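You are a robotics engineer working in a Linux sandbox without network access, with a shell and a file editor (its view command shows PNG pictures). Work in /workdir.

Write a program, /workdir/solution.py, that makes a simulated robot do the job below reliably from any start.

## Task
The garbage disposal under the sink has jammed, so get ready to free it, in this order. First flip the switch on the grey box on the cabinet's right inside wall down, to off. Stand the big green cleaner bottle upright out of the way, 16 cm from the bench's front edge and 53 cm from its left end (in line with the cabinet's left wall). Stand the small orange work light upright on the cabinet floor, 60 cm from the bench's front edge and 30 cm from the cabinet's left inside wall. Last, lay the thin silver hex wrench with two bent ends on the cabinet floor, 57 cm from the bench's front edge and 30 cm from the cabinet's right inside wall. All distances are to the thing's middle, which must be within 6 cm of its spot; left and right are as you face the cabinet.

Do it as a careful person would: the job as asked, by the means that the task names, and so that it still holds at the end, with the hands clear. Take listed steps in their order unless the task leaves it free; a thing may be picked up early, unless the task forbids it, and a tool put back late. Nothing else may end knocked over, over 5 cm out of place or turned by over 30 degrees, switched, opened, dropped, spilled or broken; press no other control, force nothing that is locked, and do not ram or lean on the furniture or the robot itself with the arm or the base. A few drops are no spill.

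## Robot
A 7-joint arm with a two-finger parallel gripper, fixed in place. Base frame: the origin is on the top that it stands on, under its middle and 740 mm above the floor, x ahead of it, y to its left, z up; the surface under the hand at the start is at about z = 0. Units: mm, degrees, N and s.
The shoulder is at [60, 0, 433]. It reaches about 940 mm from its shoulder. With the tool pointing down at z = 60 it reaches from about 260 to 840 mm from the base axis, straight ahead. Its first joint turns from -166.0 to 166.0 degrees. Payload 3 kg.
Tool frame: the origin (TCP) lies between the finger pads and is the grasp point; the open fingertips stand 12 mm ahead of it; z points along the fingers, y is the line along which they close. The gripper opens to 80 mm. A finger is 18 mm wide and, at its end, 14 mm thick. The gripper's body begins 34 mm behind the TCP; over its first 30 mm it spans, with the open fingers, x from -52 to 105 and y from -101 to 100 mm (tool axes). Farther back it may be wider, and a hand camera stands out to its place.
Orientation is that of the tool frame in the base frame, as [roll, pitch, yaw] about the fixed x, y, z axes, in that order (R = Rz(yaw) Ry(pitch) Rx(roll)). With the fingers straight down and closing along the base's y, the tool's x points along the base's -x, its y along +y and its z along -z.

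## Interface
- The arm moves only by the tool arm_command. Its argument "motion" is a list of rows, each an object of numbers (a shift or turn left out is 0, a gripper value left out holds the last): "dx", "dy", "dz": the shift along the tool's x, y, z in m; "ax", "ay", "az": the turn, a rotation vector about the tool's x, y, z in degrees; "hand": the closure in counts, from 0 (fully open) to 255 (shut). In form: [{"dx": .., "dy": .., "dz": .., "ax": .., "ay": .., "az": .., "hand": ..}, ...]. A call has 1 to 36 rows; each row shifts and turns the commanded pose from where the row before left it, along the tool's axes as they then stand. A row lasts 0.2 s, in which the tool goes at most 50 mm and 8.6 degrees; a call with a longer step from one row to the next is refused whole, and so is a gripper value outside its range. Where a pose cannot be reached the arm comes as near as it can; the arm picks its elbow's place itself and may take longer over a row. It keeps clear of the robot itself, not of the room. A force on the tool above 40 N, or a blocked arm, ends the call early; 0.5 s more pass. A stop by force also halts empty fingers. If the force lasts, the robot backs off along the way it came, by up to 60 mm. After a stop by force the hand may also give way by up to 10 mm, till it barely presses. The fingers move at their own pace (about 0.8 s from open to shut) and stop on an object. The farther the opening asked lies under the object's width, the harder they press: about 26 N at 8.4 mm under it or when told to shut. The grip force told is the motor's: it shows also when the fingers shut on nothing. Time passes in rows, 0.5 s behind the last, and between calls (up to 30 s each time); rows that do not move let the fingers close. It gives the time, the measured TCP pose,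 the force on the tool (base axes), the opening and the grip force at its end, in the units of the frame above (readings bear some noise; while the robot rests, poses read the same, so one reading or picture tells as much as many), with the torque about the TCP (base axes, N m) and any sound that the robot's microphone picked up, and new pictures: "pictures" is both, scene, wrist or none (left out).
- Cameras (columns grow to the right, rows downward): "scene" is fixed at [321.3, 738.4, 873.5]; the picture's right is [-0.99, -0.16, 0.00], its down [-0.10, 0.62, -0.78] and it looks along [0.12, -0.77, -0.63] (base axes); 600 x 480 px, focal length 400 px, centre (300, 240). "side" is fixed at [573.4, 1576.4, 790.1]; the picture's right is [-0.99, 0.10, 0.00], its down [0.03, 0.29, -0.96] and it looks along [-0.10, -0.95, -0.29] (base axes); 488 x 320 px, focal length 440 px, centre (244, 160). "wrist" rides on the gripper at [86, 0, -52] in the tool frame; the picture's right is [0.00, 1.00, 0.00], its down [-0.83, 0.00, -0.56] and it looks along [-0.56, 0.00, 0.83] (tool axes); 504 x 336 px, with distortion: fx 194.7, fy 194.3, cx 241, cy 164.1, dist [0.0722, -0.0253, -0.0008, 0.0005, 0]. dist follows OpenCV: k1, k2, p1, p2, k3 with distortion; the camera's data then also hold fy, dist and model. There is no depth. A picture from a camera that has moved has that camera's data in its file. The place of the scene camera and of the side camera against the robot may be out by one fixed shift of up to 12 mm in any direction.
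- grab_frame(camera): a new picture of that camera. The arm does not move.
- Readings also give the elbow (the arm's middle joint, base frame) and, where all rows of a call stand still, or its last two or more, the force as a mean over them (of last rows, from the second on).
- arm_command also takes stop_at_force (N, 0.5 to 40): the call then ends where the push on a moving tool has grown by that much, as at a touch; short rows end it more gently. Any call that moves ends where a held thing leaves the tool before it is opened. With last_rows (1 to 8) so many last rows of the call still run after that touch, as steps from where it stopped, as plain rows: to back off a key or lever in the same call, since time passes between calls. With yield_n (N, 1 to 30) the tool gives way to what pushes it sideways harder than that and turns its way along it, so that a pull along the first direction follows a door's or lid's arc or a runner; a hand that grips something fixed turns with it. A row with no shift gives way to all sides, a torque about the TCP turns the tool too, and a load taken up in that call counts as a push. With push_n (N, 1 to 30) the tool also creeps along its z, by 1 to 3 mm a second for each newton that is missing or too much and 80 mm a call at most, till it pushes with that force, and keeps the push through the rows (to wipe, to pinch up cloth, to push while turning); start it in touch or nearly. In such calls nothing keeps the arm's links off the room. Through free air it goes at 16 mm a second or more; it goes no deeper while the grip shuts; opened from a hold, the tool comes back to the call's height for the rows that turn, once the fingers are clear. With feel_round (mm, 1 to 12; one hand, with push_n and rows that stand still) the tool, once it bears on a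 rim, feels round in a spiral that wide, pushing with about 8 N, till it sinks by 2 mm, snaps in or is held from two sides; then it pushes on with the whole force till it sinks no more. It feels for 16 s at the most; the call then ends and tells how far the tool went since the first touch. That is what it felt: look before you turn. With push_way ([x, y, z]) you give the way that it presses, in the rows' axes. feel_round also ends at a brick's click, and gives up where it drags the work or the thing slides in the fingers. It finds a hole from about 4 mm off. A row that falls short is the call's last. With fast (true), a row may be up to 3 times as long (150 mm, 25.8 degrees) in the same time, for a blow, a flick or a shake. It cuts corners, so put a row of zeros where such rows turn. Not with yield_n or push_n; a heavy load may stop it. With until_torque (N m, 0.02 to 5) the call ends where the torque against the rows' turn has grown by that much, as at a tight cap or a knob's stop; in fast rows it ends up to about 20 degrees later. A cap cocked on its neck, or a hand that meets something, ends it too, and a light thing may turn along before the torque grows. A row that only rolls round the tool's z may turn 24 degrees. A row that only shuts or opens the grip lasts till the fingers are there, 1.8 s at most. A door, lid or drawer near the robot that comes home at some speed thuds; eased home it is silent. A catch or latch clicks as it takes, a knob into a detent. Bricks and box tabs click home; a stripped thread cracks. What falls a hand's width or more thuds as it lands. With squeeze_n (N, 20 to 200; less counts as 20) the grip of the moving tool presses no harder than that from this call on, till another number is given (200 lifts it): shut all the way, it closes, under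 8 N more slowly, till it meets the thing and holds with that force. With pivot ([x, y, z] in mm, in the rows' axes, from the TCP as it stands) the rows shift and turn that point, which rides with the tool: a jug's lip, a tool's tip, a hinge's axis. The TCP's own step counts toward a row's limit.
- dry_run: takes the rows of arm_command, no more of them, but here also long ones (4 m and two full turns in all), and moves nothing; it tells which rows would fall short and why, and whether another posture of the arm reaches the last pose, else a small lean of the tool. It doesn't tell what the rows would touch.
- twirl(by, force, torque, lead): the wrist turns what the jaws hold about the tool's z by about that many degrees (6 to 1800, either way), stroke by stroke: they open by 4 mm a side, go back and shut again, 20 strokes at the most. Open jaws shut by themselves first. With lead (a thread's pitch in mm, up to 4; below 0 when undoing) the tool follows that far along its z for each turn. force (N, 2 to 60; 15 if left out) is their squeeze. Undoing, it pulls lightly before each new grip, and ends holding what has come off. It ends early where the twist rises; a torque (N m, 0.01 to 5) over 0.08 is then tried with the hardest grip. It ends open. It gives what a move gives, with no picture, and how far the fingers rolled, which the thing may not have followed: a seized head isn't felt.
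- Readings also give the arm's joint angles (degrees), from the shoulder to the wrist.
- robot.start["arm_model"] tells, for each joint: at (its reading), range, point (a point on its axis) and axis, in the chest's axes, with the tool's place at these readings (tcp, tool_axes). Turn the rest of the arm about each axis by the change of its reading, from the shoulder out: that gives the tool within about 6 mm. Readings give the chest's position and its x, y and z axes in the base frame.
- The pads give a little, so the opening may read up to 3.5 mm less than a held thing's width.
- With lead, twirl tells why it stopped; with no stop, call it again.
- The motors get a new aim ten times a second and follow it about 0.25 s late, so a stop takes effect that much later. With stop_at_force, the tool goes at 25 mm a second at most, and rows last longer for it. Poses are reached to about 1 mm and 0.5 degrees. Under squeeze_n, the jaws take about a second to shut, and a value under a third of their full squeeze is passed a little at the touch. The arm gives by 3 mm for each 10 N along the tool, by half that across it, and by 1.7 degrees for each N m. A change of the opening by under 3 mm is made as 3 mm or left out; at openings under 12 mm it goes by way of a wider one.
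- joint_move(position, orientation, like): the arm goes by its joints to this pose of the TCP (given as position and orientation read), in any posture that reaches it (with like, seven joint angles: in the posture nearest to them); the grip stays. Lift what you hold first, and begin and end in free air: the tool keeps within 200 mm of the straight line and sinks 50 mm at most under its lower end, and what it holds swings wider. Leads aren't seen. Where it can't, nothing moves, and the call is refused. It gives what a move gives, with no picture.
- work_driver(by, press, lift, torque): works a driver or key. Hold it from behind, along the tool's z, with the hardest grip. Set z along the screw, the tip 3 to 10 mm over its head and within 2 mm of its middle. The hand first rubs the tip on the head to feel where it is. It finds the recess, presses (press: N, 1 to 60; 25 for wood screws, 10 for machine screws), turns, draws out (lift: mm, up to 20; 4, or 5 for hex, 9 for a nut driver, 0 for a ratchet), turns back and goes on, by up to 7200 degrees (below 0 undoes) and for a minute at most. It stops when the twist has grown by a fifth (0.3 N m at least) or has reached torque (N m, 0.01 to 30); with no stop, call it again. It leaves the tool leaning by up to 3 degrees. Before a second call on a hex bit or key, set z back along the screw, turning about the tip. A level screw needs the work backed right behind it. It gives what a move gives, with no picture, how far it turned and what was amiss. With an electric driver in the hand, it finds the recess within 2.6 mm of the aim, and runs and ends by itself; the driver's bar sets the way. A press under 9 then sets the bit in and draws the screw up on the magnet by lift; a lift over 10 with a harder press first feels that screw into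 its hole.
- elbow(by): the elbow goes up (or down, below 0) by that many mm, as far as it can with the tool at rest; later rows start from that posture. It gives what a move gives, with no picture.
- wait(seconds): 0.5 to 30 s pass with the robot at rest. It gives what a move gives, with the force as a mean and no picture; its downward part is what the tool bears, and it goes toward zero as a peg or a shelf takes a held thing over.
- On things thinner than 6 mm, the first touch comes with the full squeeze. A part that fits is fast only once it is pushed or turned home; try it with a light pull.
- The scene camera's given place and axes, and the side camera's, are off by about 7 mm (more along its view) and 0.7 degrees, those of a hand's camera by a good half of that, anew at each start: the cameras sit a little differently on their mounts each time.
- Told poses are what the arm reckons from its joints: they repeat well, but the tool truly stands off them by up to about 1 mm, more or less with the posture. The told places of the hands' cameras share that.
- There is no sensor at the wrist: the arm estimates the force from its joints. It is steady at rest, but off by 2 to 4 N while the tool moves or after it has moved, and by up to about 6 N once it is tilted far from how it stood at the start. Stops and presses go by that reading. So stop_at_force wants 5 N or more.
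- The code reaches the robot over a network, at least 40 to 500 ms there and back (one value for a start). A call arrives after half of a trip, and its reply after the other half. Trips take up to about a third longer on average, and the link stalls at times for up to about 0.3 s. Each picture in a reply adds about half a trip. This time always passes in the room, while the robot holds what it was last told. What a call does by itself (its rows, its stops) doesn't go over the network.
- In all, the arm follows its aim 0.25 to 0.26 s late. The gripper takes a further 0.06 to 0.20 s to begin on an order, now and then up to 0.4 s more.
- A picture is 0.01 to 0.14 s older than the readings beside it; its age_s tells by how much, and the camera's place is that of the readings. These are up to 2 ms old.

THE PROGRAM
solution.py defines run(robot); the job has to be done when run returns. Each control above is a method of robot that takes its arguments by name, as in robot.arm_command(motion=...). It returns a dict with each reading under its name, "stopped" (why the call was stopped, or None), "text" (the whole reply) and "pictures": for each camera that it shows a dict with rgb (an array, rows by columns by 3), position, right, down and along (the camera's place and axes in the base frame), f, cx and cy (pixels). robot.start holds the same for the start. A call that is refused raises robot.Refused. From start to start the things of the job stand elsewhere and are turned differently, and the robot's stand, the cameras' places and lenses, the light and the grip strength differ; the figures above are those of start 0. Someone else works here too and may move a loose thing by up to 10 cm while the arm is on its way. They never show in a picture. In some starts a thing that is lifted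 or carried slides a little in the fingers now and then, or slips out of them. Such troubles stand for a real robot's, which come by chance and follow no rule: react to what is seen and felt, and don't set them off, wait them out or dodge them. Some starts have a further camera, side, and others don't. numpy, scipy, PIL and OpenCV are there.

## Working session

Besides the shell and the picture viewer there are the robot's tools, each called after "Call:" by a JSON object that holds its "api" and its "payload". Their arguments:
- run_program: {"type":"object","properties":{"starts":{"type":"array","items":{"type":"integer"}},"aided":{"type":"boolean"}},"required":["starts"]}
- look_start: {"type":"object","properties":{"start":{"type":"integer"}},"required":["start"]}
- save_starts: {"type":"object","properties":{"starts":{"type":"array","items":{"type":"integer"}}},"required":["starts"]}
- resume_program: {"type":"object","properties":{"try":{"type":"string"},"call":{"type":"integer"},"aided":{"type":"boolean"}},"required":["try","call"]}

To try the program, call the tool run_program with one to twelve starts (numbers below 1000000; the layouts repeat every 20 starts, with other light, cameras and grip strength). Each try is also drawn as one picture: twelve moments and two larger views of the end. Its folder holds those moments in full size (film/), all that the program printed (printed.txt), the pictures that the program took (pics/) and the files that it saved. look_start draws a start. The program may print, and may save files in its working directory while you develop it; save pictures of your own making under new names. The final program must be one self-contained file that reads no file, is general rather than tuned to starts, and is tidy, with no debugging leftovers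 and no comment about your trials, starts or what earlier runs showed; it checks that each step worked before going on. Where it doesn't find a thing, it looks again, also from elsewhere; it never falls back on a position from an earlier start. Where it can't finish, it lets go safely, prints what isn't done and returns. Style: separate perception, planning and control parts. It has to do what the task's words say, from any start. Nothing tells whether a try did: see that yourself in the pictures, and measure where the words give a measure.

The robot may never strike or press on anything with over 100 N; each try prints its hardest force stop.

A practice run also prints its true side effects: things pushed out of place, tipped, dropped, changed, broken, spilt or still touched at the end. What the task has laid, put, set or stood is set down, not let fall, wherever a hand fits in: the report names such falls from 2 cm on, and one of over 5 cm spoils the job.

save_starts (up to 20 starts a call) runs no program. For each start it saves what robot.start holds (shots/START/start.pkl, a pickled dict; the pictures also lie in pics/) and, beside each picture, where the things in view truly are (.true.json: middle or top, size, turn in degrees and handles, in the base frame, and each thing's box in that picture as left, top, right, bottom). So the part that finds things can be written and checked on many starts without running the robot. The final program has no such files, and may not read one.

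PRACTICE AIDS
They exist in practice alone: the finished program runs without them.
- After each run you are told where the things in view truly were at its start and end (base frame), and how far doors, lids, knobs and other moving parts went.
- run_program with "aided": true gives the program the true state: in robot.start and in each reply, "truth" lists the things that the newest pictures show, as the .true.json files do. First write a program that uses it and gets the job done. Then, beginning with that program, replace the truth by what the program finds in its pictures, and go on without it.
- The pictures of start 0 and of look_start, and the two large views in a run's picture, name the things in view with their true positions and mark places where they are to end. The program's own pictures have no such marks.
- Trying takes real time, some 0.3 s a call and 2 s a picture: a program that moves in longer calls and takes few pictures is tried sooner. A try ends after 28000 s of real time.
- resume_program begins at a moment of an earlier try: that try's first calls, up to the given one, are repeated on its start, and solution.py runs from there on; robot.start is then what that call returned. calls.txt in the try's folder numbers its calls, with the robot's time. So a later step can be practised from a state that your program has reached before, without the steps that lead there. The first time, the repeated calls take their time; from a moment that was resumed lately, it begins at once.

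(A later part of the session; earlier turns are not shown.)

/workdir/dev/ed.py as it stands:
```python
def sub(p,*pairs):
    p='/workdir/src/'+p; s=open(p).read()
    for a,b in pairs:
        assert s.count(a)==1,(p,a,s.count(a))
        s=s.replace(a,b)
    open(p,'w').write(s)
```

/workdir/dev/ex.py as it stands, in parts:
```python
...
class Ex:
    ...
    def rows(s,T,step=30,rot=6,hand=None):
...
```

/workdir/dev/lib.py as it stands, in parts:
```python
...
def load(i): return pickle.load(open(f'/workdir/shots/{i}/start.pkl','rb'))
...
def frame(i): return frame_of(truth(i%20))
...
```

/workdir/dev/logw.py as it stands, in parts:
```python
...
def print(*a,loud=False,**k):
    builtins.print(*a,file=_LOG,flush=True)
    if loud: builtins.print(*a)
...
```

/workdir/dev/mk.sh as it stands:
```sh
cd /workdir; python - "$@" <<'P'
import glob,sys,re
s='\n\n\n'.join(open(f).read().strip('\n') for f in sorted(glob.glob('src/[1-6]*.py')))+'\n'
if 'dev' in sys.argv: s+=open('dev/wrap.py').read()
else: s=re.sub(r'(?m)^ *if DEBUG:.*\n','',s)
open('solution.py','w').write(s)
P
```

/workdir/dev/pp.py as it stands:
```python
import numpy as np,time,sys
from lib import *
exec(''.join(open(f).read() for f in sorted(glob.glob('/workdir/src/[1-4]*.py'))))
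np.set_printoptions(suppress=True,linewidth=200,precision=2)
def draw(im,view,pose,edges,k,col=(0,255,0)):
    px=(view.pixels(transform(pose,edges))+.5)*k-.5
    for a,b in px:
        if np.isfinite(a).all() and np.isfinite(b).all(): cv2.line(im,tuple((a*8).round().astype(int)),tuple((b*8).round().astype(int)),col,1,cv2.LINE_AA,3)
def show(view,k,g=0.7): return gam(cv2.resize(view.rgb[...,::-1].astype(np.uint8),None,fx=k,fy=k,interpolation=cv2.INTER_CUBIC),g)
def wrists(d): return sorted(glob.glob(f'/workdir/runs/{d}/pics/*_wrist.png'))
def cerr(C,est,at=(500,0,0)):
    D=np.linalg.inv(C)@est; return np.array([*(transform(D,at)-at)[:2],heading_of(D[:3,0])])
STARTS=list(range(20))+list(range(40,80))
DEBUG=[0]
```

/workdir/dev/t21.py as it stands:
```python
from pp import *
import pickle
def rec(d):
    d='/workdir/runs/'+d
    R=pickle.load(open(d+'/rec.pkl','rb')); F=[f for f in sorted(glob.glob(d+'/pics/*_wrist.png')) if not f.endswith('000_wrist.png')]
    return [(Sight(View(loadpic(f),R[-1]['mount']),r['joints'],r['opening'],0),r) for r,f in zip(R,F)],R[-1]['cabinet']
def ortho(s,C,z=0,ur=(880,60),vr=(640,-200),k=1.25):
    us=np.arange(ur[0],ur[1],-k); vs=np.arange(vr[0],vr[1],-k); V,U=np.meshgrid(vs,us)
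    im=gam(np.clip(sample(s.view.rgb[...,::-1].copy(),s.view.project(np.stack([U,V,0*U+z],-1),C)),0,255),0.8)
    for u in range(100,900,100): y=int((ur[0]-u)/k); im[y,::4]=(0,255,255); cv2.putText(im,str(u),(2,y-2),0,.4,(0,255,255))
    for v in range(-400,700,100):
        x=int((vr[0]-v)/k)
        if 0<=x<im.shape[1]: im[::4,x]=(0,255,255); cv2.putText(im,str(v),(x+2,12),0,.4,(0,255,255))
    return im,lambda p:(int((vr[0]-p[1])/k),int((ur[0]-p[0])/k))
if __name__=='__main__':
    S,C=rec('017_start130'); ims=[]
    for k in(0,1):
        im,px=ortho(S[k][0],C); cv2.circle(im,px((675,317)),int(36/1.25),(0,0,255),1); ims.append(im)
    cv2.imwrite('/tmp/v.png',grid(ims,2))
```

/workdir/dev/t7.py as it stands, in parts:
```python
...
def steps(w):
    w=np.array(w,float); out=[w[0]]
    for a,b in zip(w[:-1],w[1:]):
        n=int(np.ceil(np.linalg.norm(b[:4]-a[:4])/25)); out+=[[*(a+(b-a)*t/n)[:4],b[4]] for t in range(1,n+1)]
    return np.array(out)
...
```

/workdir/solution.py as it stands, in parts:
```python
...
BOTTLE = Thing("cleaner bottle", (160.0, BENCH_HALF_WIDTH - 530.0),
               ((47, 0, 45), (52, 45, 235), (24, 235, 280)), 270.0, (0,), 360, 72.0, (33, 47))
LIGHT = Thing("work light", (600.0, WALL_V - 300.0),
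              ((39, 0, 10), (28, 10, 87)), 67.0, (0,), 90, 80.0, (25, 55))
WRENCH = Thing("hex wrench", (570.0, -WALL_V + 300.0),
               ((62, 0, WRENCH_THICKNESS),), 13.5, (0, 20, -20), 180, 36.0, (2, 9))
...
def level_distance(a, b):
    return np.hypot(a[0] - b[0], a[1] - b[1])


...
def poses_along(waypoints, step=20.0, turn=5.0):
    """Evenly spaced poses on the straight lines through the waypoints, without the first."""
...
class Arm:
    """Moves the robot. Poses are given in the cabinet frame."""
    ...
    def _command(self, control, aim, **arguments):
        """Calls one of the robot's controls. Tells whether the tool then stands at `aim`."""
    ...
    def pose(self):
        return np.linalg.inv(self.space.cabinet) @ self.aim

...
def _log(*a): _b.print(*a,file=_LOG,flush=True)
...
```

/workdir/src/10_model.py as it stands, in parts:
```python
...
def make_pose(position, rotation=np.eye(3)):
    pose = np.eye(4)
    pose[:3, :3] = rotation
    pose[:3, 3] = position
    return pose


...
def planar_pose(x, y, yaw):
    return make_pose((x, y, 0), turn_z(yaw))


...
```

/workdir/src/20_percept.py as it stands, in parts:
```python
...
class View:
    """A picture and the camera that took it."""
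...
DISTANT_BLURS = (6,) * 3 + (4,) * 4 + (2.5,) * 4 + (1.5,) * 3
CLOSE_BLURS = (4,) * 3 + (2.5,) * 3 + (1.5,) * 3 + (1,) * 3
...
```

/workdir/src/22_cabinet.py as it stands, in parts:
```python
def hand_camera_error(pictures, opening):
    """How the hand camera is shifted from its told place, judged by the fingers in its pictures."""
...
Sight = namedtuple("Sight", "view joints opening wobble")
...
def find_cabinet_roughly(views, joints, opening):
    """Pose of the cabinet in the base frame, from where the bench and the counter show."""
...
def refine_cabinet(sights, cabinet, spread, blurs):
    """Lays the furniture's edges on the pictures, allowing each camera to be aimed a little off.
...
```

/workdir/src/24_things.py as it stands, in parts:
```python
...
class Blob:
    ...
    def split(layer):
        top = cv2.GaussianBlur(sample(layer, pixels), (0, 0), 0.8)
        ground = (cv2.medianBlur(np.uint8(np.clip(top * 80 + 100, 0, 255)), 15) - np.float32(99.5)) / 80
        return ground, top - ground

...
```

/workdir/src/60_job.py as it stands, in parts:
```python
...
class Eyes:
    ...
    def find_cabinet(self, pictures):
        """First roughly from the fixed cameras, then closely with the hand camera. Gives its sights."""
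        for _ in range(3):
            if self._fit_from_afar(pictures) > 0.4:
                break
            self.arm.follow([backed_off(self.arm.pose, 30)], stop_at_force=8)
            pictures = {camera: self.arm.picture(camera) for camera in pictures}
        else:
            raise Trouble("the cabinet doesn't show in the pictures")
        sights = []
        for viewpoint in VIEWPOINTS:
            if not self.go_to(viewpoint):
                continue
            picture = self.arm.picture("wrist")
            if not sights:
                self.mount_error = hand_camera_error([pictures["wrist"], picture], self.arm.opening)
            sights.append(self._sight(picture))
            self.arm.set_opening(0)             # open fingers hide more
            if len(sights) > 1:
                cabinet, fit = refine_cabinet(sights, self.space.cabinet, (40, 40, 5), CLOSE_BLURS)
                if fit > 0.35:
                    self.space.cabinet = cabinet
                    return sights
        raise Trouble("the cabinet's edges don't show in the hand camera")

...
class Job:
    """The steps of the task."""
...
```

```bash
cd /workdir/dev; export OMP_NUM_THREADS=1; grep -h "cabinet" ../runs/017_start127/log.txt ../runs/019_start143/log.txt; cat > t28.py <<'E'
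from pp import *
def distant(i):
    st=load(i); P=st['pictures']; q=np.array(st['joint angles']); o=st['gripper_width']; T=frame(i)
    me=hand_camera_error([P['wrist']],o); fixed=[View(p) for c,p in P.items() if c!='wrist']
    S=[Sight(v,q,o,.7) for v in fixed]+[Sight(View(P['wrist'],me),q,o,0)]
    c=find_cabinet_roughly(fixed,q,o); out=[str(cerr(T,c).round().astype(int).tolist())]
    for k in range(2):
        c,f=refine_cabinet(S,c,(60,60,7),DISTANT_BLURS); out.append('%.2f%s'%(f,cerr(T,c).round().astype(int).tolist()))
    print(i,len(fixed),*out,flush=True)
for i in sys.argv[1:]: distant(int(i))
E
python t28.py 127 $(seq 200 2 217) > /tmp/a.txt & python t28.py 143 $(seq 201 2 217) > /tmp/b.txt; wait; cat /tmp/a.txt /tmp/b.txt
```

```text
   # 0 find_cabinet_roughly  [-128.7, 227.9, 0.0, -3.6]  6.0s
   # 0 refine_cabinet  [[-141.5, 245.5, 0.0, -4.3], 0.56]  9.8s
   # 9 refine_cabinet  [[-117.4, 201.4, 0.0, -0.15], 0.56]  7.9s
   # 0 find_cabinet_roughly  [-142.9, 96.4, 0.0, 0.22]  15.6s
   # 0 refine_cabinet  [[-151.9, 103.5, 0.0, 0.44], 0.59]  24.9s
   # 14 refine_cabinet  [[-120.2, 93.0, 0.0, 0.2], 0.51]  8.6s
127 2 [-10, -4, -4] 0.56[-23, 8, -4] 0.56[-24, 8, -4]
200 2 [-12, -4, -3] 0.61[0, 5, 0] 0.63[6, 13, 0]
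202 2 [3, -3, 1] 0.68[5, 4, 0] 0.68[4, 2, 0]
204 2 [7, 8, 1] 0.65[0, 7, 0] 0.65[1, 6, 0]
206 2 [-1, 4, 0] 0.62[3, 1, 0] 0.62[3, 0, 0]
208 2 [-11, 3, -1] 0.63[0, 3, 0] 0.63[-2, 3, 0]
210 2 [-4, -16, -2] 0.70[3, 2, 0] 0.70[3, 2, 0]
212 2 [-4, -5, 0] 0.64[-1, -2, 0] 0.65[0, -1, 0]
214 2 [-7, -3, 1] 0.57[-5, -3, -1] 0.56[-1, -1, -1]
216 2 [-3, 2, 0] 0.55[-1, 0, 0] 0.56[-3, -1, 0]
143 2 [-23, 0, 0] 0.58[-31, 7, 0] 0.59[-29, 6, 0]
201 2 [15, -2, 2] 0.63[6, 3, 0] 0.63[6, 3, 0]
203 2 [-6, 6, 0] 0.62[2, -4, 0] 0.63[1, -3, 0]
205 2 [5, -12, 1] 0.62[7, 1, 0] 0.62[6, 0, 0]
207 2 [11, -1, 0] 0.53[4, 3, 0] 0.52[3, 0, 1]
209 2 [15, -13, -1] 0.66[-7, 4, 0] 0.67[-7, 3, 0]
211 2 [3, -9, 0] 0.73[-2, -2, 0] 0.73[-1, -2, 0]
213 2 [8, -31, 0] 0.65[3, 0, 0] 0.66[3, -1, 0]
215 2 [0, 2, 0] 0.72[2, -1, -1] 0.72[2, 0, -1]
217 2 [-3, -3, 0] 0.55[-4, 2, 0] 0.54[-2, 3, 0]
```

```bash
cd /workdir/dev; export OMP_NUM_THREADS=1; cat > t27.py <<'E'
from t21 import *
for d in sys.argv[1:]:
    S,C=rec(d); i=int(d.split('start')[1]); T=frame(i); out=[]
    for off in((0,0,0),(70,0,0),(-70,0,0),(-25,20,-5),(0,-70,0),(0,0,9)):
        c=T@make_pose((260,0,0))@planar_pose(*off)@make_pose((-260,0,0))
        for spread in((45,45,6),(35,35,4)): c,f=refine_cabinet([S[0][0],S[1][0]],c,spread,CLOSE_BLURS)
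        out.append('%.2f%s'%(f,cerr(T,c).round().astype(int).tolist()))
    print(d,*out,flush=True)
E
python t27.py 019_start140 019_start141 019_start135 019_start136 > /tmp/a.txt & python t27.py 018_start130 019_start138 019_start137 017_start123 > /tmp/b.txt; wait; cat /tmp/a.txt /tmp/b.txt
```

```text
019_start140 0.39[0, -2, 0] 0.38[0, -1, 0] 0.39[0, -3, 0] 0.40[0, -1, 0] 0.40[0, -2, 0] 0.38[0, -2, 0]
019_start141 0.44[-1, -4, 1] 0.42[-1, -5, 1] 0.43[-1, -5, 1] 0.44[-1, -5, 1] 0.44[-1, -5, 1] 0.44[-1, -5, 1]
019_start135 0.61[0, -1, 0] 0.61[0, -1, 0] 0.61[0, -1, 0] 0.61[0, -1, 0] 0.61[0, -1, 0] 0.60[0, -1, 0]
019_start136 0.48[-2, -7, 0] 0.46[-2, -7, 0] 0.48[-2, -7, 0] 0.48[-2, -7, 0] 0.48[-2, -7, 0] 0.46[-2, -7, 0]
018_start130 0.43[-2, -5, 0] 0.42[-2, -5, 0] 0.41[-2, -6, 0] 0.43[-2, -5, 0] 0.43[-2, -5, 0] 0.42[-2, -5, 0]
019_start138 0.45[0, -2, 0] 0.44[0, -2, 0] 0.44[0, -2, 0] 0.45[0, -2, 0] 0.45[0, -2, 0] 0.44[0, -2, 0]
019_start137 0.59[3, 3, 0] 0.58[3, 3, 0] 0.60[3, 3, 0] 0.59[3, 3, 0] 0.59[3, 3, 0] 0.58[3, 3, 0]
017_start123 0.46[-1, -4, 1] 0.46[-1, -4, 1] 0.46[-1, -4, 1] 0.46[-1, -4, 1] 0.46[-1, -4, 1] 0.45[-1, -4, 1]
```

```bash
cd /workdir/dev; python - <<'E'
from ed import sub
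sub('60_job.py',
('''                cabinet, fit = refine_cabinet(sights, self.space.cabinet, (40, 40, 5), CLOSE_BLURS)
                if fit > 0.35:
''','''                cabinet, _ = refine_cabinet(sights, self.space.cabinet, (45, 45, 6), CLOSE_BLURS)
                cabinet, fit = refine_cabinet(sights, cabinet, (35, 35, 4), CLOSE_BLURS)
                if fit > 0.3:
'''))
E
cat > drop.py <<'E'

# test rig: lets go of the bottle and the light in mid-carry
Job.ATTEMPTS=14
_DROPS={BOTTLE:7,LIGHT:3,WRENCH:0}; _rng=np.random.default_rng()
_perform=Arm.perform
def _perform2(s,steps,*a,**k):
    if len(steps)>8 and steps[0].phase=='carry' and _DROPS[_J[1]]>0:
        _DROPS[_J[1]]-=1
        n=next(i for i,x in enumerate(steps) if level_distance(x.pose[:2,3],s.pose[:2,3])>30 and x.pose[2,3]>_J[1].grip_height+38)
        P=poses_along([s.aim]+[s.space.cabinet@x.pose for x in steps[:n+2]],step=15,turn=3); rows=[]
        for b,c in zip([s.aim]+P,P):
            ch=np.linalg.inv(b)@c; rows.append(dict(zip(("dx","dy","dz","ax","ay","az"),map(float,[*ch[:3,3]/1000,*Rotation.from_matrix(ch[:3,:3]).as_rotvec(degrees=True)]))))
        rows[-3]['hand']=40
        _log('DROP'); s._command(s.robot.arm_command,P[-1],motion=rows); s.asked_opening=80
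        return False
    return _perform(s,steps,*a,**k)
Arm.perform=_perform2
E
cd ..; sh dev/mk.sh dev; cat dev/drop.py >> solution.py
```

```text
(no output)
```

Call:
{"api": "run_program", "payload": {"starts": [130,126,123]}}

```text
start 130: the program ran to its end; ended at 403 s after 216 calls; force stops 0; side effects: stopper was pushed out of place; picture: runs/021_start130/film.png
truly, at the start (base frame, mm): green cleaner bottle middle [602.0, 505.0, 138.0], turned 142.0 degrees; bench front strip top [5.0, 150.0, 0.0], turned -90.0 degrees; work light middle [309.0, 460.0, 41.0], turned 46.0 degrees; sink cabinet floor top [480.0, 50.0, 0.0], turned -90.0 degrees; offset hex wrench middle [280.0, 216.0, 3.0], turned 73.0 degrees; white bottle cap middle [602.0, 505.0, 270.0], turned 142.0 degrees
truly, at the end (base frame, mm): disposal switch middle [467.0, -239.0, 294.0], turned to -25.0 degrees (shut -25.0, open 25.0); green cleaner bottle middle [42.0, 582.0, 138.0], turned 102.0 degrees; bench front strip top [5.0, 150.0, 0.0], turned -90.0 degrees; work light middle [478.0, 286.0, 41.0], turned 45.0 degrees; sink cabinet floor top [480.0, 50.0, 0.0], turned -90.0 degrees; offset hex wrench middle [449.0, 2.0, 3.0], turned 73.0 degrees
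truly, parts that move: work light button slides from 0 (shut) to 3 (open) mm: -0 at the start, -0 to -0 on the way, -0 at the end; disposal switch turns from -25 (shut) to 25 (open) degrees: 25 at the start, -25 to 25 on the way, -25 at the end; tank temperature dial turns from -70 (shut) to 70 (open) degrees: 0 at the start, 0 to 0 on the way, 0 at the end; right cabinet door turns from 0 (shut) to 178 (open) degrees: 177 at the start, 177 to 177 on the way, 177 at the end; left cabinet door turns from 0 (shut) to 178 (open) degrees: 177 at the start, 177 to 177 on the way, 177 at the end; strap clasp turns from 0 (shut) to 90 (open) degrees: 0 at the start, 0 to 0 on the way, 0 at the end; extinguisher strap turns from 0 (shut) to 115 (open) degrees: 0 at the start, 0 to 0 on the way, 0 at the end; spray bottle trigger turns from 0 (shut) to 20 (open) degrees: -0 at the start, -0 to -0 on the way, -0 at the end
The switch is off and all three things are on their spots.

start 126: the program ran to its end; ended at 229 s after 126 calls; force stops 0; side effects: green bottle tipped; green bottle was dropped, not set down; picture: runs/021_start126/film.png
truly, at the start (base frame, mm): green cleaner bottle middle [747.0, -104.0, 138.0], turned 97.0 degrees; work light middle [518.0, 63.0, 41.0], turned -88.0 degrees; sink cabinet floor top [339.0, -339.0, 0.0], turned -135.0 degrees; offset hex wrench middle [348.0, -44.0, 3.0], turned -157.0 degrees
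truly, at the end (base frame, mm): disposal switch middle [126.0, -535.0, 294.0], turned to -25.0 degrees (shut -25.0, open 25.0); green cleaner bottle middle [588.0, 105.0, 51.0], turned -54.0 degrees; work light middle [518.0, 63.0, 41.0], turned -88.0 degrees; sink cabinet floor top [339.0, -339.0, 0.0], turned -135.0 degrees; offset hex wrench middle [348.0, -44.0, 3.0], turned -157.0 degrees
truly, parts that move: work light button slides from 0 (shut) to 3 (open) mm: -0 at the start, -0 to -0 on the way, -0 at the end; disposal switch turns from -25 (shut) to 25 (open) degrees: 25 at the start, -25 to 25 on the way, -25 at the end; left cabinet door turns from 0 (shut) to 178 (open) degrees: 177 at the start, 177 to 177 on the way, 177 at the end; tank temperature dial turns from -70 (shut) to 70 (open) degrees: 0 at the start, 0 to 0 on the way, 0 at the end; right cabinet door turns from 0 (shut) to 178 (open) degrees: 177 at the start, 177 to 177 on the way, 177 at the end; strap clasp turns from 0 (shut) to 90 (open) degrees: 0 at the start, 0 to 0 on the way, 0 at the end; extinguisher strap turns from 0 (shut) to 115 (open) degrees: 0 at the start, 0 to 0 on the way, 0 at the end
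Stopped, as the cleaner bottle is nowhere to be seen. Not done: put the cleaner bottle on its spot; put the work light on its spot; put the hex wrench on its spot; check the result.

start 123: the program ran to its end; ended at 418 s after 226 calls; force stops 0; side effects: stopper was pushed out of place; picture: runs/021_start123/film.png
truly, at the start (base frame, mm): disposal switch middle [467.0, -289.0, 306.0], turned to 25.0 degrees (shut -25.0, open 25.0); green cleaner bottle middle [602.0, 455.0, 138.0], turned 142.0 degrees; work light middle [327.0, 365.0, 41.0], turned -167.0 degrees; sink cabinet floor top [480.0, 0.0, 0.0], turned -90.0 degrees; offset hex wrench middle [281.0, 236.0, 3.0], turned 97.0 degrees
truly, at the end (base frame, mm): disposal switch middle [467.0, -289.0, 294.0], turned to -24.9 degrees (shut -25.0, open 25.0); green cleaner bottle middle [34.0, 535.0, 138.0], turned 127.0 degrees; work light middle [476.0, 239.0, 41.0], turned -135.0 degrees; sink cabinet floor top [480.0, 0.0, 0.0], turned -90.0 degrees; offset hex wrench middle [450.0, -47.0, 3.0], turned 93.0 degrees
truly, parts that move: disposal switch turns from -25 (shut) to 25 (open) degrees: 25 at the start, -24.9 to 25 on the way, -24.9 at the end; work light button slides from 0 (shut) to 3 (open) mm: -0 at the start, -0 to -0 on the way, -0 at the end; tank temperature dial turns from -70 (shut) to 70 (open) degrees: 0 at the start, 0 to 0 on the way, 0 at the end; right cabinet door turns from 0 (shut) to 178 (open) degrees: 177 at the start, 177 to 177 on the way, 177 at the end; left cabinet door turns from 0 (shut) to 178 (open) degrees: 177 at the start, 177 to 177 on the way, 177 at the end; strap clasp turns from 0 (shut) to 90 (open) degrees: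 0 at the start, 0 to 0 on the way, 0 at the end; extinguisher strap turns from 0 (shut) to 115 (open) degrees: 0 at the start, 0 to 0 on the way, 0 at the end; spray bottle trigger turns from 0 (shut) to 20 (open) degrees: -0 at the start, -0 to -0 on the way, -0 at the end
The switch is off and all three things are on their spots.
```

```bash
cd /workdir; ls; ls src dev runs | head -120; wc -l src/*.py; cat dev/mk.sh; cat dev/drop.py
```

```text
dev
pics
runs
shots
solution.py
src
start0
viz
dev:
__pycache__
aided.py
data.py
diag.py
drop.py
ed.py
ev.py
ex.py
fake.py
fix.pkl
kin.py
lib.py
logw.py
mk.sh
mk_aided.sh
o1.txt
o2.txt
o3.txt
p1.py
p10.py
p11.py
p12.py
p13.py
p14.py
p15.py
p16.py
p17.py
p2.py
p3.py
p4.py
p5.py
p6.py
p7.py
p8.py
p9.py
pp.py
rough.pkl
sheet.py
src_bak4
t1.py
t10.py
t11.py
t12.py
t13.py
t14.py
t15.py
t16.py
t17.py
t18.py
t19.py
t2.py
t20.py
t21.py
t22.py
t23.py
t24.py
t25.py
t26.py
t27.py
t28.py
t3.py
t4.py
t5.py
t6.py
t7.py
t8.py
t9.py
wrap.py

runs:
002_start9
003_start15
004_start15
005_start0
005_start3
006_start1
006_start10
006_start2
006_start3
006_start6
006_start7
007_start24
007_start25
007_start28
007_start29
007_start31
007_start32
007_start33
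007_start34
007_start35
007_start36
010_start100
010_start101
011_start100
012_start100
013_start100
014_start100
015_start102
015_start103
015_start104
015_start105
015_start106
015_start107
015_start108
015_start109
015_start110
015_start111
016_start100
016_start109
016_start112
016_start113
016_start114
016_start115
016_start116
016_start117
016_start118
016_start119
017_start120
017_start121
  238 src/10_model.py
  148 src/20_percept.py
  158 src/22_cabinet.py
  271 src/24_things.py
  142 src/30_kin.py
  191 src/40_plan.py
   90 src/45_routes.py
  106 src/50_ctrl.py
  243 src/60_job.py
 1587 total
cd /workdir; python - "$@" <<'P'
import glob,sys,re
s='\n\n\n'.join(open(f).read().strip('\n') for f in sorted(glob.glob('src/[1-6]*.py')))+'\n'
if 'dev' in sys.argv: s+=open('dev/wrap.py').read()
else: s=re.sub(r'(?m)^ *if DEBUG:.*\n','',s)
open('solution.py','w').write(s)
P

# test rig: lets go of the bottle and the light in mid-carry
Job.ATTEMPTS=14
_DROPS={BOTTLE:7,LIGHT:3,WRENCH:0}; _rng=np.random.default_rng()
_perform=Arm.perform
def _perform2(s,steps,*a,**k):
    if len(steps)>8 and steps[0].phase=='carry' and _DROPS[_J[1]]>0:
        _DROPS[_J[1]]-=1
        n=next(i for i,x in enumerate(steps) if level_distance(x.pose[:2,3],s.pose[:2,3])>30 and x.pose[2,3]>_J[1].grip_height+38)
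        P=poses_along([s.aim]+[s.space.cabinet@x.pose for x in steps[:n+2]],step=15,turn=3); rows=[]
        for b,c in zip([s.aim]+P,P):
            ch=np.linalg.inv(b)@c; rows.append(dict(zip(("dx","dy","dz","ax","ay","az"),map(float,[*ch[:3,3]/1000,*Rotation.from_matrix(ch[:3,:3]).as_rotvec(degrees=True)]))))
        rows[-3]['hand']=40
        _log('DROP'); s._command(s.robot.arm_command,P[-1],motion=rows); s.asked_opening=80
        return False
    return _perform(s,steps,*a,**k)
Arm.perform=_perform2
```

```bash
cd /workdir; cat runs/021_start130/log.txt | cut -c1-220 | head -150
```

```text
   # 0 hand_camera_error  [0.88, 1.17, -4.9, 0.0]  0.2s
   # 0 find_cabinet_roughly  [-121.6, 135.0, 0.0, 0.3]  3.5s
   # 0 refine_cabinet  [[-117.6, 155.0, 0.0, -0.13], 0.59]  4.8s
   # path (2, 43.0) [78.2, -20.6, 2.1, 133.1, 0.78, 67.5, -10.1] 0.0s
   # 3 hand_camera_error  [0.87, 1.2, -4.9, 0.0]  0.2s
4 arm_c t 11.6 [249.7, 280.2, 479.9] q [80, -20, 1, 133, 0, 67, -10] F [0.9, 0.3, -0.2] w 0.0 20.4 
   # path (2, 78.0) [60.8, -67.7, -9.8, 157.8, -9.1, 89.6, 57.2] 0.0s
8 arm_c t 15.6 [329.9, 0.3, 499.5] q [58, -67, -8, 158, -7, 89, 55] F [0.2, 1.2, 0.2] w 0.0 20.2 
   # 8 refine_cabinet  [[-122.2, 142.3, 0.0, 0.27], 0.44]  2.3s
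   # 8 refine_cabinet  [[-121.9, 141.2, 0.0, 0.36], 0.45]  1.8s
   # 9 find_thing cleaner bottle [711.5, 352.7, 0.0] [[1.0, 0.69]] 0.2s
   # 10 find_thing work light [426.0, 313.8, 46.2] [[0.93, 0.81, 0.82]] 0.6s
   # 11 find_thing hex wrench [396.0, 69.0, 72.2] [[0.75]] 2.1s
   # path (2, 67.0) [46.5, -72.0, -7.4, 160.8, -7.0, 91.0, 68.8] 0.0s
   # 13 find_switch  [601.0, -389.0, 296.0] [[0.58]] 0.4s
14 arm_c t 25.5 [345.2, -30.0, 490.1] q [44, -72, -6, 161, -5, 91, 66] F [0.1, 1.4, 0.5] w 0.0 20.2 
   # path (4, 38.0) [0.49, -16.3, -7.5, 167.4, -112.4, 63.4, -118.3] 0.2s
   # 21 read_switch  [[599.5, -389.0, 296.5], np.True_] [[0.09, -0.01]] 0.0s
22 arm_c t 38.9 [578.2, -389.7, 334.3] q [-5, -8, -14, 158, -124, 57, -116] F [-5.4, 6.0, -0.4] w 0.0 20.3 
23 arm_c t 40.6 [578.9, -389.6, 312.2] q [-5, -3, -13, 157, -125, 59, -112] F [-4.1, 5.7, 4.1] w 0.0 20.3 ['heard: click']
24 arm_c t 42.2 [559.4, -355.0, 334.8] q [-3, -12, -11, 163, -119, 60, -117] F [-5.0, 5.1, 0.9] w 0.0 19.5 
25 arm_c t 43.4 [540.0, -319.6, 335.2] q [0, -17, -7, 168, -113, 63, -118] F [-4.5, 5.2, 0.0] w 0.0 19.3 
   # 26 read_switch  [[600.5, -389.0, 295.5], np.False_] [[0.01, 0.1]] 0.0s
===== cleaner bottle
27 arm_c t 44.9 [540.1, -319.8, 335.0] q [0, -17, -7, 168, -113, 63, -118] F [-4.3, 5.2, 0.1] w 72.2 0.1 
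   # 27 plan_fetch  (52, 3, 'gap', 19.0, 'h', -151, 'top', 310)  2.3s
   # path (3, 37.0) [86.8, 29.5, -34.3, 131.2, -150.8, 59.7, 3.1] 0.1s
   # 32 find_thing cleaner bottle [726.6, 361.8, 0.0] [[1.0, 0.52]] 0.3s
   # 32 plan_onward  (58, 5, 'gap', 10.0, 'h', -151, 'top', 310)  3.1s
33 arm_c t 59.7 [682.9, 337.6, 271.7] q [78, 36, -31, 118, -153, 54, 3] F [-5.4, 2.4, 1.5] w 72.2 0.1 
   # 34 find_thing cleaner bottle [725.0, 359.8, 0.0] [[1.0, 0.52]] 0.2s
   # 34 plan_onward  (52, 5, 'gap', 12.0, 'h', -151, 'top', 310)  3.1s
35 arm_c t 66.3 [724.8, 359.7, 270.1] q [74, 42, -30, 108, -153, 49, 3] F [-6.6, 4.1, 0.8] w 72.2 0.1 
36 arm_c t 68.0 [725.1, 359.2, 270.2] q [74, 42, -30, 108, -153, 49, 3] F [-6.6, 3.3, 0.9] w 42.1 26.3 
37 arm_c t 68.8 [725.1, 359.2, 270.2] q [74, 42, -30, 108, -153, 49, 3] F [-6.4, 3.1, 0.9] w 42.1 26.6 
DROP
38 arm_c t 70.1 [707.6, 351.3, 303.6] q [77, 36, -32, 113, -154, 48, 2] F [-4.3, 4.0, 0.6] w 33.1 0.0 ['stopped in row 5: the held thing left the tool; the commanded pose is now the measured one']
39 arm_c t 71.3 [707.7, 351.4, 303.7] q [77, 36, -32, 113, -154, 48, 2] F [-4.4, 4.2, 1.1] w 80.0 0.1 
40 arm_c t 72.2 [707.7, 351.4, 303.6] q [77, 36, -32, 113, -154, 48, 2] F [-4.4, 4.2, 1.3] w 71.8 0.1 
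41 arm_c t 74.4 [637.4, 312.3, 306.8] q [83, 25, -32, 130, -153, 56, -1] F [-6.0, 3.7, 1.2] w 71.8 0.1 
   # 42 find_thing cleaner bottle [728.0, 358.0, 0.0] [[1.0, 0.45]] 0.2s
43 arm_c t 75.5 [637.4, 312.3, 306.4] q [83, 25, -32, 129, -153, 56, -1] F [-5.8, 3.5, 1.2] w 71.8 0.0 
   # 43 plan_fetch  (52, 5, 'gap', 13.0, 'h', -152, 'top', 310)  3.5s
   # path (2, 40.0) [81.9, 30.2, -30.9, 128.2, -151.3, 59.0, 1.66] 0.0s
   # 45 find_thing cleaner bottle [727.5, 356.4, 0.0] [[1.0, 0.53]] 0.2s
   # 45 plan_onward  (57, 4, 'gap', 14.0, 'h', -152, 'top', 310)  2.5s
46 arm_c t 85.4 [684.0, 332.5, 270.8] q [77, 36, -30, 118, -153, 54, 2] F [-5.9, 2.8, 1.6] w 71.8 0.0 
   # 47 find_thing cleaner bottle [726.4, 356.8, 0.0] [[1.0, 0.51]] 0.3s
   # 47 plan_onward  (52, 4, 'gap', 14.0, 'h', -152, 'top', 310)  3.2s
48 arm_c t 92.0 [726.6, 356.8, 270.0] q [73, 42, -29, 108, -153, 49, 2] F [-6.2, 3.0, 1.9] w 71.8 0.1 
49 arm_c t 93.7 [726.7, 356.4, 270.1] q [73, 42, -28, 108, -153, 49, 3] F [-6.0, 2.4, 1.8] w 42.1 26.9 
50 arm_c t 94.5 [726.7, 356.4, 270.1] q [73, 42, -28, 108, -153, 49, 3] F [-6.0, 2.7, 2.0] w 42.1 26.8 
DROP
51 arm_c t 96.7 [673.4, 330.7, 309.5] q [78, 29, -30, 122, -153, 53, -1] F [-5.4, 4.3, 0.7] w 67.1 0.1 
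52 arm_c t 97.8 [673.5, 330.8, 309.6] q [78, 29, -30, 122, -153, 53, -1] F [-5.4, 4.2, 0.9] w 80.0 0.0 
53 arm_c t 98.8 [673.5, 330.8, 309.5] q [78, 29, -30, 122, -153, 53, -1] F [-5.5, 3.9, 1.2] w 72.2 0.0 
54 arm_c t 101.1 [603.2, 292.5, 312.9] q [84, 19, -31, 137, -151, 60, -4] F [-4.9, 3.8, 0.9] w 72.2 0.2 
   # 55 find_thing cleaner bottle [693.9, 346.4, 0.0] [[1.0, 0.46]] 0.3s
56 arm_c t 102.3 [603.3, 292.8, 313.0] q [84, 19, -31, 137, -151, 60, -4] F [-4.8, 3.5, 1.3] w 72.2 0.1 
   # 56 plan_fetch  (52, 2, 'gap', 23.0, 'h', -150, 'top', 310)  2.5s
   # path (2, 54.0) [83.4, 26.0, -29.8, 134.9, -151.6, 62.7, 0.95] 0.0s
   # 58 find_thing cleaner bottle [694.5, 346.6, 0.0] [[1.0, 0.48]] 0.3s
   # 58 plan_onward  (57, 2, 'gap', 21.0, 'h', -150, 'top', 310)  2.3s
59 arm_c t 110.9 [650.9, 321.4, 271.9] q [77, 31, -27, 125, -154, 58, 1] F [-6.4, 3.4, 2.0] w 72.2 0.0 
   # 60 find_thing cleaner bottle [692.4, 346.3, 0.0] [[1.0, 0.52]] 0.2s
   # 60 plan_onward  (52, 2, 'gap', 21.0, 'h', -150, 'top', 310)  1.8s
61 arm_c t 116.2 [692.4, 346.1, 270.0] q [74, 37, -26, 115, -154, 54, 2] F [-5.9, 3.1, 1.6] w 72.2 0.0 
62 arm_c t 117.9 [692.0, 346.3, 270.2] q [74, 37, -26, 115, -154, 54, 1] F [-5.1, 2.7, 1.6] w 42.1 26.6 
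63 arm_c t 118.7 [692.0, 346.3, 270.2] q [74, 37, -26, 115, -154, 54, 1] F [-5.3, 2.3, 2.0] w 42.1 26.7 
DROP
64 arm_c t 121.5 [629.4, 310.1, 310.6] q [81, 23, -29, 130, -144, 58, -7] F [-6.1, 4.1, 1.9] w 67.1 0.0 
65 arm_c t 122.5 [629.6, 310.1, 309.8] q [81, 23, -29, 130, -144, 58, -7] F [-7.1, 3.1, 2.3] w 80.0 0.0 
66 arm_c t 123.5 [629.6, 310.1, 309.8] q [81, 23, -29, 130, -144, 58, -7] F [-6.9, 2.9, 2.2] w 72.2 0.0 
67 arm_c t 125.7 [556.4, 278.0, 313.4] q [86, 14, -26, 144, -141, 66, -10] F [-5.1, 4.6, 0.7] w 72.2 0.0 
   # 68 find_thing cleaner bottle [658.6, 321.7, 0.0] [[1.0, 0.49]] 0.2s
69 arm_c t 126.7 [556.4, 277.9, 313.0] q [86, 14, -26, 144, -141, 66, -10] F [-5.2, 4.1, 0.7] w 72.2 0.0 
   # 69 plan_fetch  (49, 0, 'gap', 31.0, 'h', -160, 'top', 310)  3.2s
   # path (2, 57.0) [63.4, 20.5, -3.3, 139.7, -137.9, 72.3, -12.2] 0.0s
   # 71 find_thing cleaner bottle [658.0, 321.4, 0.0] [[1.0, 0.54]] 0.2s
   # 71 plan_onward  (54, 0, 'gap', 30.0, 'h', -160, 'top', 310)  1.7s
72 arm_c t 136.2 [611.7, 304.6, 272.1] q [60, 25, -4, 132, -142, 69, -13] F [-6.4, 3.7, 0.3] w 72.2 0.0 
   # 73 find_thing cleaner bottle [657.7, 321.3, 0.0] [[1.0, 0.52]] 0.2s
   # 73 plan_onward  (49, 0, 'gap', 30.0, 'h', -160, 'top', 310)  1.7s
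74 arm_c t 141.5 [657.8, 321.3, 269.8] q [57, 30, -5, 124, -144, 64, -14] F [-6.6, 3.6, 1.2] w 72.2 0.1 
75 arm_c t 143.2 [657.9, 320.9, 270.3] q [57, 29, -5, 124, -144, 64, -13] F [-5.6, 3.4, 1.0] w 42.1 26.9 
76 arm_c t 144.0 [657.9, 320.9, 270.3] q [57, 29, -5, 124, -144, 64, -13] F [-5.5, 3.3, 0.9] w 42.1 26.8 
DROP
77 arm_c t 146.1 [613.7, 297.5, 310.0] q [58, 19, -4, 134, -142, 65, -15] F [-5.3, 5.1, 0.4] w 67.1 0.2 
78 arm_c t 147.1 [613.6, 297.4, 309.9] q [58, 19, -4, 134, -142, 65, -15] F [-5.4, 5.0, 0.6] w 80.0 0.2 
79 arm_c t 148.1 [613.6, 297.4, 309.8] q [58, 19, -4, 134, -142, 65, -15] F [-5.5, 5.2, 0.7] w 72.2 0.0 
80 arm_c t 150.3 [539.0, 269.8, 312.4] q [62, 11, 0, 147, -136, 71, -15] F [-5.5, 3.7, 1.7] w 72.2 0.0 
   # 81 find_thing cleaner bottle [629.8, 307.7, 0.0] [[1.0, 0.45]] 0.2s
82 arm_c t 151.4 [538.8, 269.7, 312.3] q [62, 11, 0, 147, -136, 71, -15] F [-5.6, 3.4, 1.3] w 72.2 0.1 
   # 82 plan_fetch  (48, 0, 'gap', 31.0, 'h', -159, 'top', 310)  3.7s
   # path (2, 57.0) [62.4, 17.6, 0.07, 145.1, -137.3, 75.1, -11.6] 0.0s
   # 84 find_thing cleaner bottle [629.5, 308.0, 0.0] [[1.0, 0.54]] 0.3s
   # 84 plan_onward  (53, 0, 'gap', 31.0, 'h', -159, 'top', 310)  2.9s
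85 arm_c t 161.8 [583.0, 289.8, 271.8] q [59, 22, -2, 138, -141, 71, -12] F [-6.7, 4.5, 1.0] w 72.2 0.0 
   # 86 find_thing cleaner bottle [628.9, 307.1, 0.0] [[1.0, 0.52]] 0.2s
   # 86 plan_onward  (48, 0, 'gap', 31.0, 'h', -159, 'top', 310)  1.7s
87 arm_c t 167.4 [629.7, 307.6, 269.9] q [57, 26, -3, 130, -144, 67, -13] F [-6.5, 2.6, 1.1] w 72.2 0.1 
88 arm_c t 169.1 [629.8, 307.3, 270.0] q [57, 26, -3, 130, -144, 67, -13] F [-6.5, 2.7, 1.3] w 42.1 27.2 
89 arm_c t 169.9 [629.8, 307.2, 270.0] q [57, 26, -3, 130, -144, 67, -13] F [-6.2, 2.6, 1.3] w 42.1 26.7 
DROP
90 arm_c t 172.6 [580.8, 270.4, 310.0] q [60, 16, 0, 139, -126, 73, -20] F [-5.9, 6.0, 1.6] w 67.1 0.1 
91 arm_c t 173.6 [580.7, 270.4, 309.9] q [60, 16, 0, 139, -126, 73, -20] F [-6.0, 6.0, 1.5] w 80.0 0.1 
92 arm_c t 174.5 [580.7, 270.4, 309.9] q [60, 16, 0, 139, -126, 73, -20] F [-5.9, 6.0, 1.5] w 72.2 0.1 
93 arm_c t 176.7 [501.7, 257.8, 312.5] q [65, 11, 6, 147, -117, 78, -20] F [-5.4, 5.4, 0.4] w 72.2 0.2 
   # 94 find_thing cleaner bottle [597.2, 285.8, 0.0] [[1.0, 0.47]] 0.2s
95 arm_c t 177.8 [501.8, 257.9, 312.5] q [65, 11, 6, 147, -117, 78, -20] F [-5.7, 5.1, 0.7] w 72.2 0.0 
   # 95 plan_fetch  (45, 0, 'gap', 35.0, 'h', -168, 'top', 310)  2.4s
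   # path (2, 57.0) [49.7, 18.7, 20.4, 145.9, -122.8, 84.4, -17.3] 0.0s
   # 97 find_thing cleaner bottle [597.3, 285.1, 0.0] [[1.0, 0.55]] 0.2s
   # 97 plan_onward  (50, 0, 'gap', 36.0, 'h', -168, 'top', 310)  1.5s
98 arm_c t 185.8 [548.6, 275.1, 271.6] q [47, 22, 17, 141, -128, 81, -18] F [-8.1, 5.3, 1.4] w 72.2 0.0 
   # 99 find_thing cleaner bottle [596.6, 284.8, 0.0] [[1.0, 0.5]] 0.2s
   # 99 plan_onward  (47, 0, 'gap', 35.0, 'h', -168, 'top', 310)  1.6s
100 arm_c t 191.2 [597.1, 284.1, 269.5] q [44, 25, 14, 135, -133, 78, -20] F [-7.7, 4.0, 1.3] w 72.2 0.1 
101 arm_c t 193.7 [596.6, 285.1, 269.3] q [44, 25, 14, 135, -133, 77, -20] F [-7.5, 4.4, -1.3] w 42.1 26.8 
102 arm_c t 194.4 [596.8, 285.1, 270.0] q [44, 25, 14, 135, -133, 77, -20] F [-7.6, 4.6, -1.6] w 42.1 27.2 
DROP
103 arm_c t 198.0 [550.4, 240.3, 310.1] q [46, 13, 18, 145, -122, 79, -21] F [-5.5, 4.6, 1.4] w 67.1 0.0 
104 arm_c t 199.0 [550.3, 240.3, 310.1] q [46, 13, 18, 145, -122, 79, -21] F [-5.3, 4.7, 1.2] w 80.0 0.1 
105 arm_c t 200.0 [550.3, 240.3, 310.1] q [46, 13, 18, 145, -122, 79, -21] F [-5.6, 4.6, 1.2] w 72.2 0.0 
106 arm_c t 202.2 [470.9, 232.2, 312.6] q [51, 9, 24, 152, -111, 84, -20] F [-6.0, 4.8, 1.1] w 72.2 0.0 
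   # 107 find_thing cleaner bottle [564.6, 257.3, 0.0] [[1.0, 0.45]] 0.1s
108 arm_c t 203.2 [471.0, 232.0, 312.7] q [51, 9, 24, 152, -111, 84, -20] F [-6.0, 4.6, 1.2] w 72.2 0.2 
   # 108 plan_fetch  (43, 0, 'gap', 36.0, 'h', -170, 'top', 310)  2.4s
   # path (2, 57.0) [51.7, 16.1, 22.9, 151.0, -116.9, 87.1, -15.4] 0.0s
   # 110 find_thing cleaner bottle [565.1, 256.9, 0.0] [[1.0, 0.49]] 0.1s
   # 110 plan_onward  (48, 0, 'gap', 36.0, 'h', -170, 'top', 310)  1.3s
111 arm_c t 210.7 [516.6, 248.1, 271.2] q [48, 18, 19, 147, -124, 84, -16] F [-6.3, 4.5, 1.3] w 72.2 0.1 
   # 112 find_thing cleaner bottle [563.8, 256.8, 0.0] [[1.0, 0.48]] 0.2s
   # 112 plan_onward  (43, 0, 'gap', 36.0, 'h', -170, 'top', 310)  1.4s
113 arm_c t 215.7 [564.2, 257.3, 269.5] q [46, 21, 16, 141, -129, 81, -17] F [-7.2, 4.2, 1.4] w 72.2 0.1 
114 arm_c t 217.4 [564.3, 256.5, 269.4] q [46, 21, 16, 142, -130, 81, -17] F [-6.0, 3.8, 1.1] w 42.1 26.8 
115 arm_c t 218.2 [564.3, 256.5, 269.5] q [46, 21, 16, 141, -129, 81, -17] F [-6.1, 3.8, 1.1] w 42.1 26.7 
DROP
116 arm_c t 220.6 [525.7, 222.9, 309.9] q [47, 11, 19, 149, -117, 81, -20] F [-6.1, 6.0, 0.4] w 67.1 0.0 
117 arm_c t 221.6 [525.8, 222.8, 309.8] q [47, 11, 19, 149, -117, 81, -20] F [-6.2, 6.2, 0.8] w 80.0 0.0 
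118 arm_c t 222.5 [525.8, 222.8, 309.7] q [47, 11, 19, 149, -117, 81, -20] F [-6.1, 6.1, 0.6] w 72.2 0.1 
119 arm_c t 224.7 [445.9, 216.4, 312.8] q [53, 7, 26, 154, -105, 86, -20] F [-6.1, 6.2, 1.1] w 72.2 0.1 
   # 120 find_thing cleaner bottle [539.4, 231.4, 0.0] [[1.0, 0.46]] 0.2s
121 arm_c t 225.8 [446.1, 216.5, 312.7] q [53, 7, 26, 154, -105, 86, -20] F [-6.4, 6.5, 0.9] w 72.2 0.1 
   # 121 plan_fetch  (43, 0, 'gap', 36.0, 'h', -178, 'top', 310)  2.5s
   # path (2, 57.0) [54.5, 17.3, 26.1, 149.6, -104.0, 91.8, -16.1] 0.0s
   # 123 find_thing cleaner bottle [538.9, 231.0, 0.0] [[1.0, 0.52]] 0.3s
   # 123 plan_onward  (48, 0, 'gap', 36.0, 'h', -178, 'top', 310)  2.4s
124 arm_c t 234.7 [488.8, 228.8, 271.5] q [51, 18, 22, 147, -111, 89, -17] F [-6.3, 5.1, 1.1] w 72.2 0.0 
   # 125 find_thing cleaner bottle [538.5, 231.4, 0.0] [[1.0, 0.49]] 0.3s
```

```bash
cd /workdir; ls runs/021_start130 runs/021_start130/film | head -60; cat runs/021_start130/printed.txt | tail; grep -v '^   #' runs/021_start126/log.txt | grep -n -A1 DROP | cut -c1-200; grep 'find_thing cleaner' runs/021_start126/log.txt | cut -c1-150
```

```text
runs/021_start130:
calls.txt
film
film.png
log.txt
pics
printed.txt
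rec.pkl
solution.py

runs/021_start130/film:
00_0s.png
01_20s.png
02_45s.png
03_66s.png
04_92s.png
05_116s.png
06_150s.png
07_186s.png
08_235s.png
09_280s.png
10_349s.png
11_403s.png
The switch is off and all three things are on their spots.
14:DROP
15-39 arm_c t 79.7 [673.1, 344.6, 309.6] q [59, 49, -61, 129, -154, 60, 28] F [-0.4, -2.7, 0.7] w 67.0 0.0 
--
24:DROP
25-52 arm_c t 104.5 [650.7, 330.2, 310.4] q [62, 45, -61, 134, -153, 61, 26] F [-1.0, -3.9, 1.0] w 67.0 0.0 
--
34:DROP
35-65 arm_c t 130.3 [611.1, 287.0, 310.1] q [54, 21, -50, 142, -137, 60, -4] F [0.6, -5.5, 1.4] w 67.0 0.2 
--
44:DROP
45-78 arm_c t 155.8 [591.0, 272.7, 309.7] q [45, 15, -37, 145, -126, 67, -12] F [-0.4, -5.4, 1.2] w 67.0 0.1 
--
54:DROP
55-91 arm_c t 180.8 [549.8, 229.5, 309.9] q [46, 10, -34, 152, -113, 75, -16] F [0.1, -5.1, 1.6] w 67.0 0.0 
   # 9 find_thing cleaner bottle [720.3, 356.9, 0.0] [[1.0, 0.73]] 0.2s
   # 33 find_thing cleaner bottle [722.0, 360.5, 0.0] [[1.0, 0.69]] 0.3s
   # 35 find_thing cleaner bottle [720.5, 358.5, 0.0] [[1.0, 0.56]] 0.2s
   # 43 find_thing cleaner bottle [688.7, 343.4, 0.0] [[1.0, 0.57]] 0.3s
   # 46 find_thing cleaner bottle [690.6, 344.3, 0.0] [[1.0, 0.65]] 0.2s
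   # 48 find_thing cleaner bottle [688.8, 343.8, 0.0] [[1.0, 0.56]] 0.2s
   # 56 find_thing cleaner bottle [653.4, 325.7, 0.0] [[1.0, 0.47]] 0.3s
   # 59 find_thing cleaner bottle [652.4, 325.7, 0.0] [[1.0, 0.56]] 0.2s
   # 61 find_thing cleaner bottle [653.5, 325.4, 0.0] [[1.0, 0.52]] 0.2s
   # 69 find_thing cleaner bottle [630.7, 313.8, 0.0] [[1.0, 0.49]] 0.2s
   # 72 find_thing cleaner bottle [630.2, 313.1, 0.0] [[1.0, 0.54]] 0.2s
   # 74 find_thing cleaner bottle [630.4, 314.1, 0.0] [[1.0, 0.52]] 0.2s
   # 82 find_thing cleaner bottle [572.6, 286.7, 0.0] [[1.0, 0.49]] 0.2s
   # 85 find_thing cleaner bottle [572.5, 288.0, 0.0] [[1.0, 0.54]] 0.3s
   # 87 find_thing cleaner bottle [572.3, 287.2, 0.0] [[1.0, 0.5]] 0.1s
   # 95 find_thing cleaner bottle None [[0.59, 0.77]] 0.1s
   # 98 find_thing cleaner bottle None [[0.58, 0.5]] 0.1s
   # 101 find_thing cleaner bottle None [[0.63, 0.46]] 0.2s
   # 104 find_thing cleaner bottle None [[0.62, 0.49]] 0.2s
   # 114 find_thing cleaner bottle None  0.0s
   # 123 find_thing cleaner bottle None [[0.61, 0.48]] 0.2s
```

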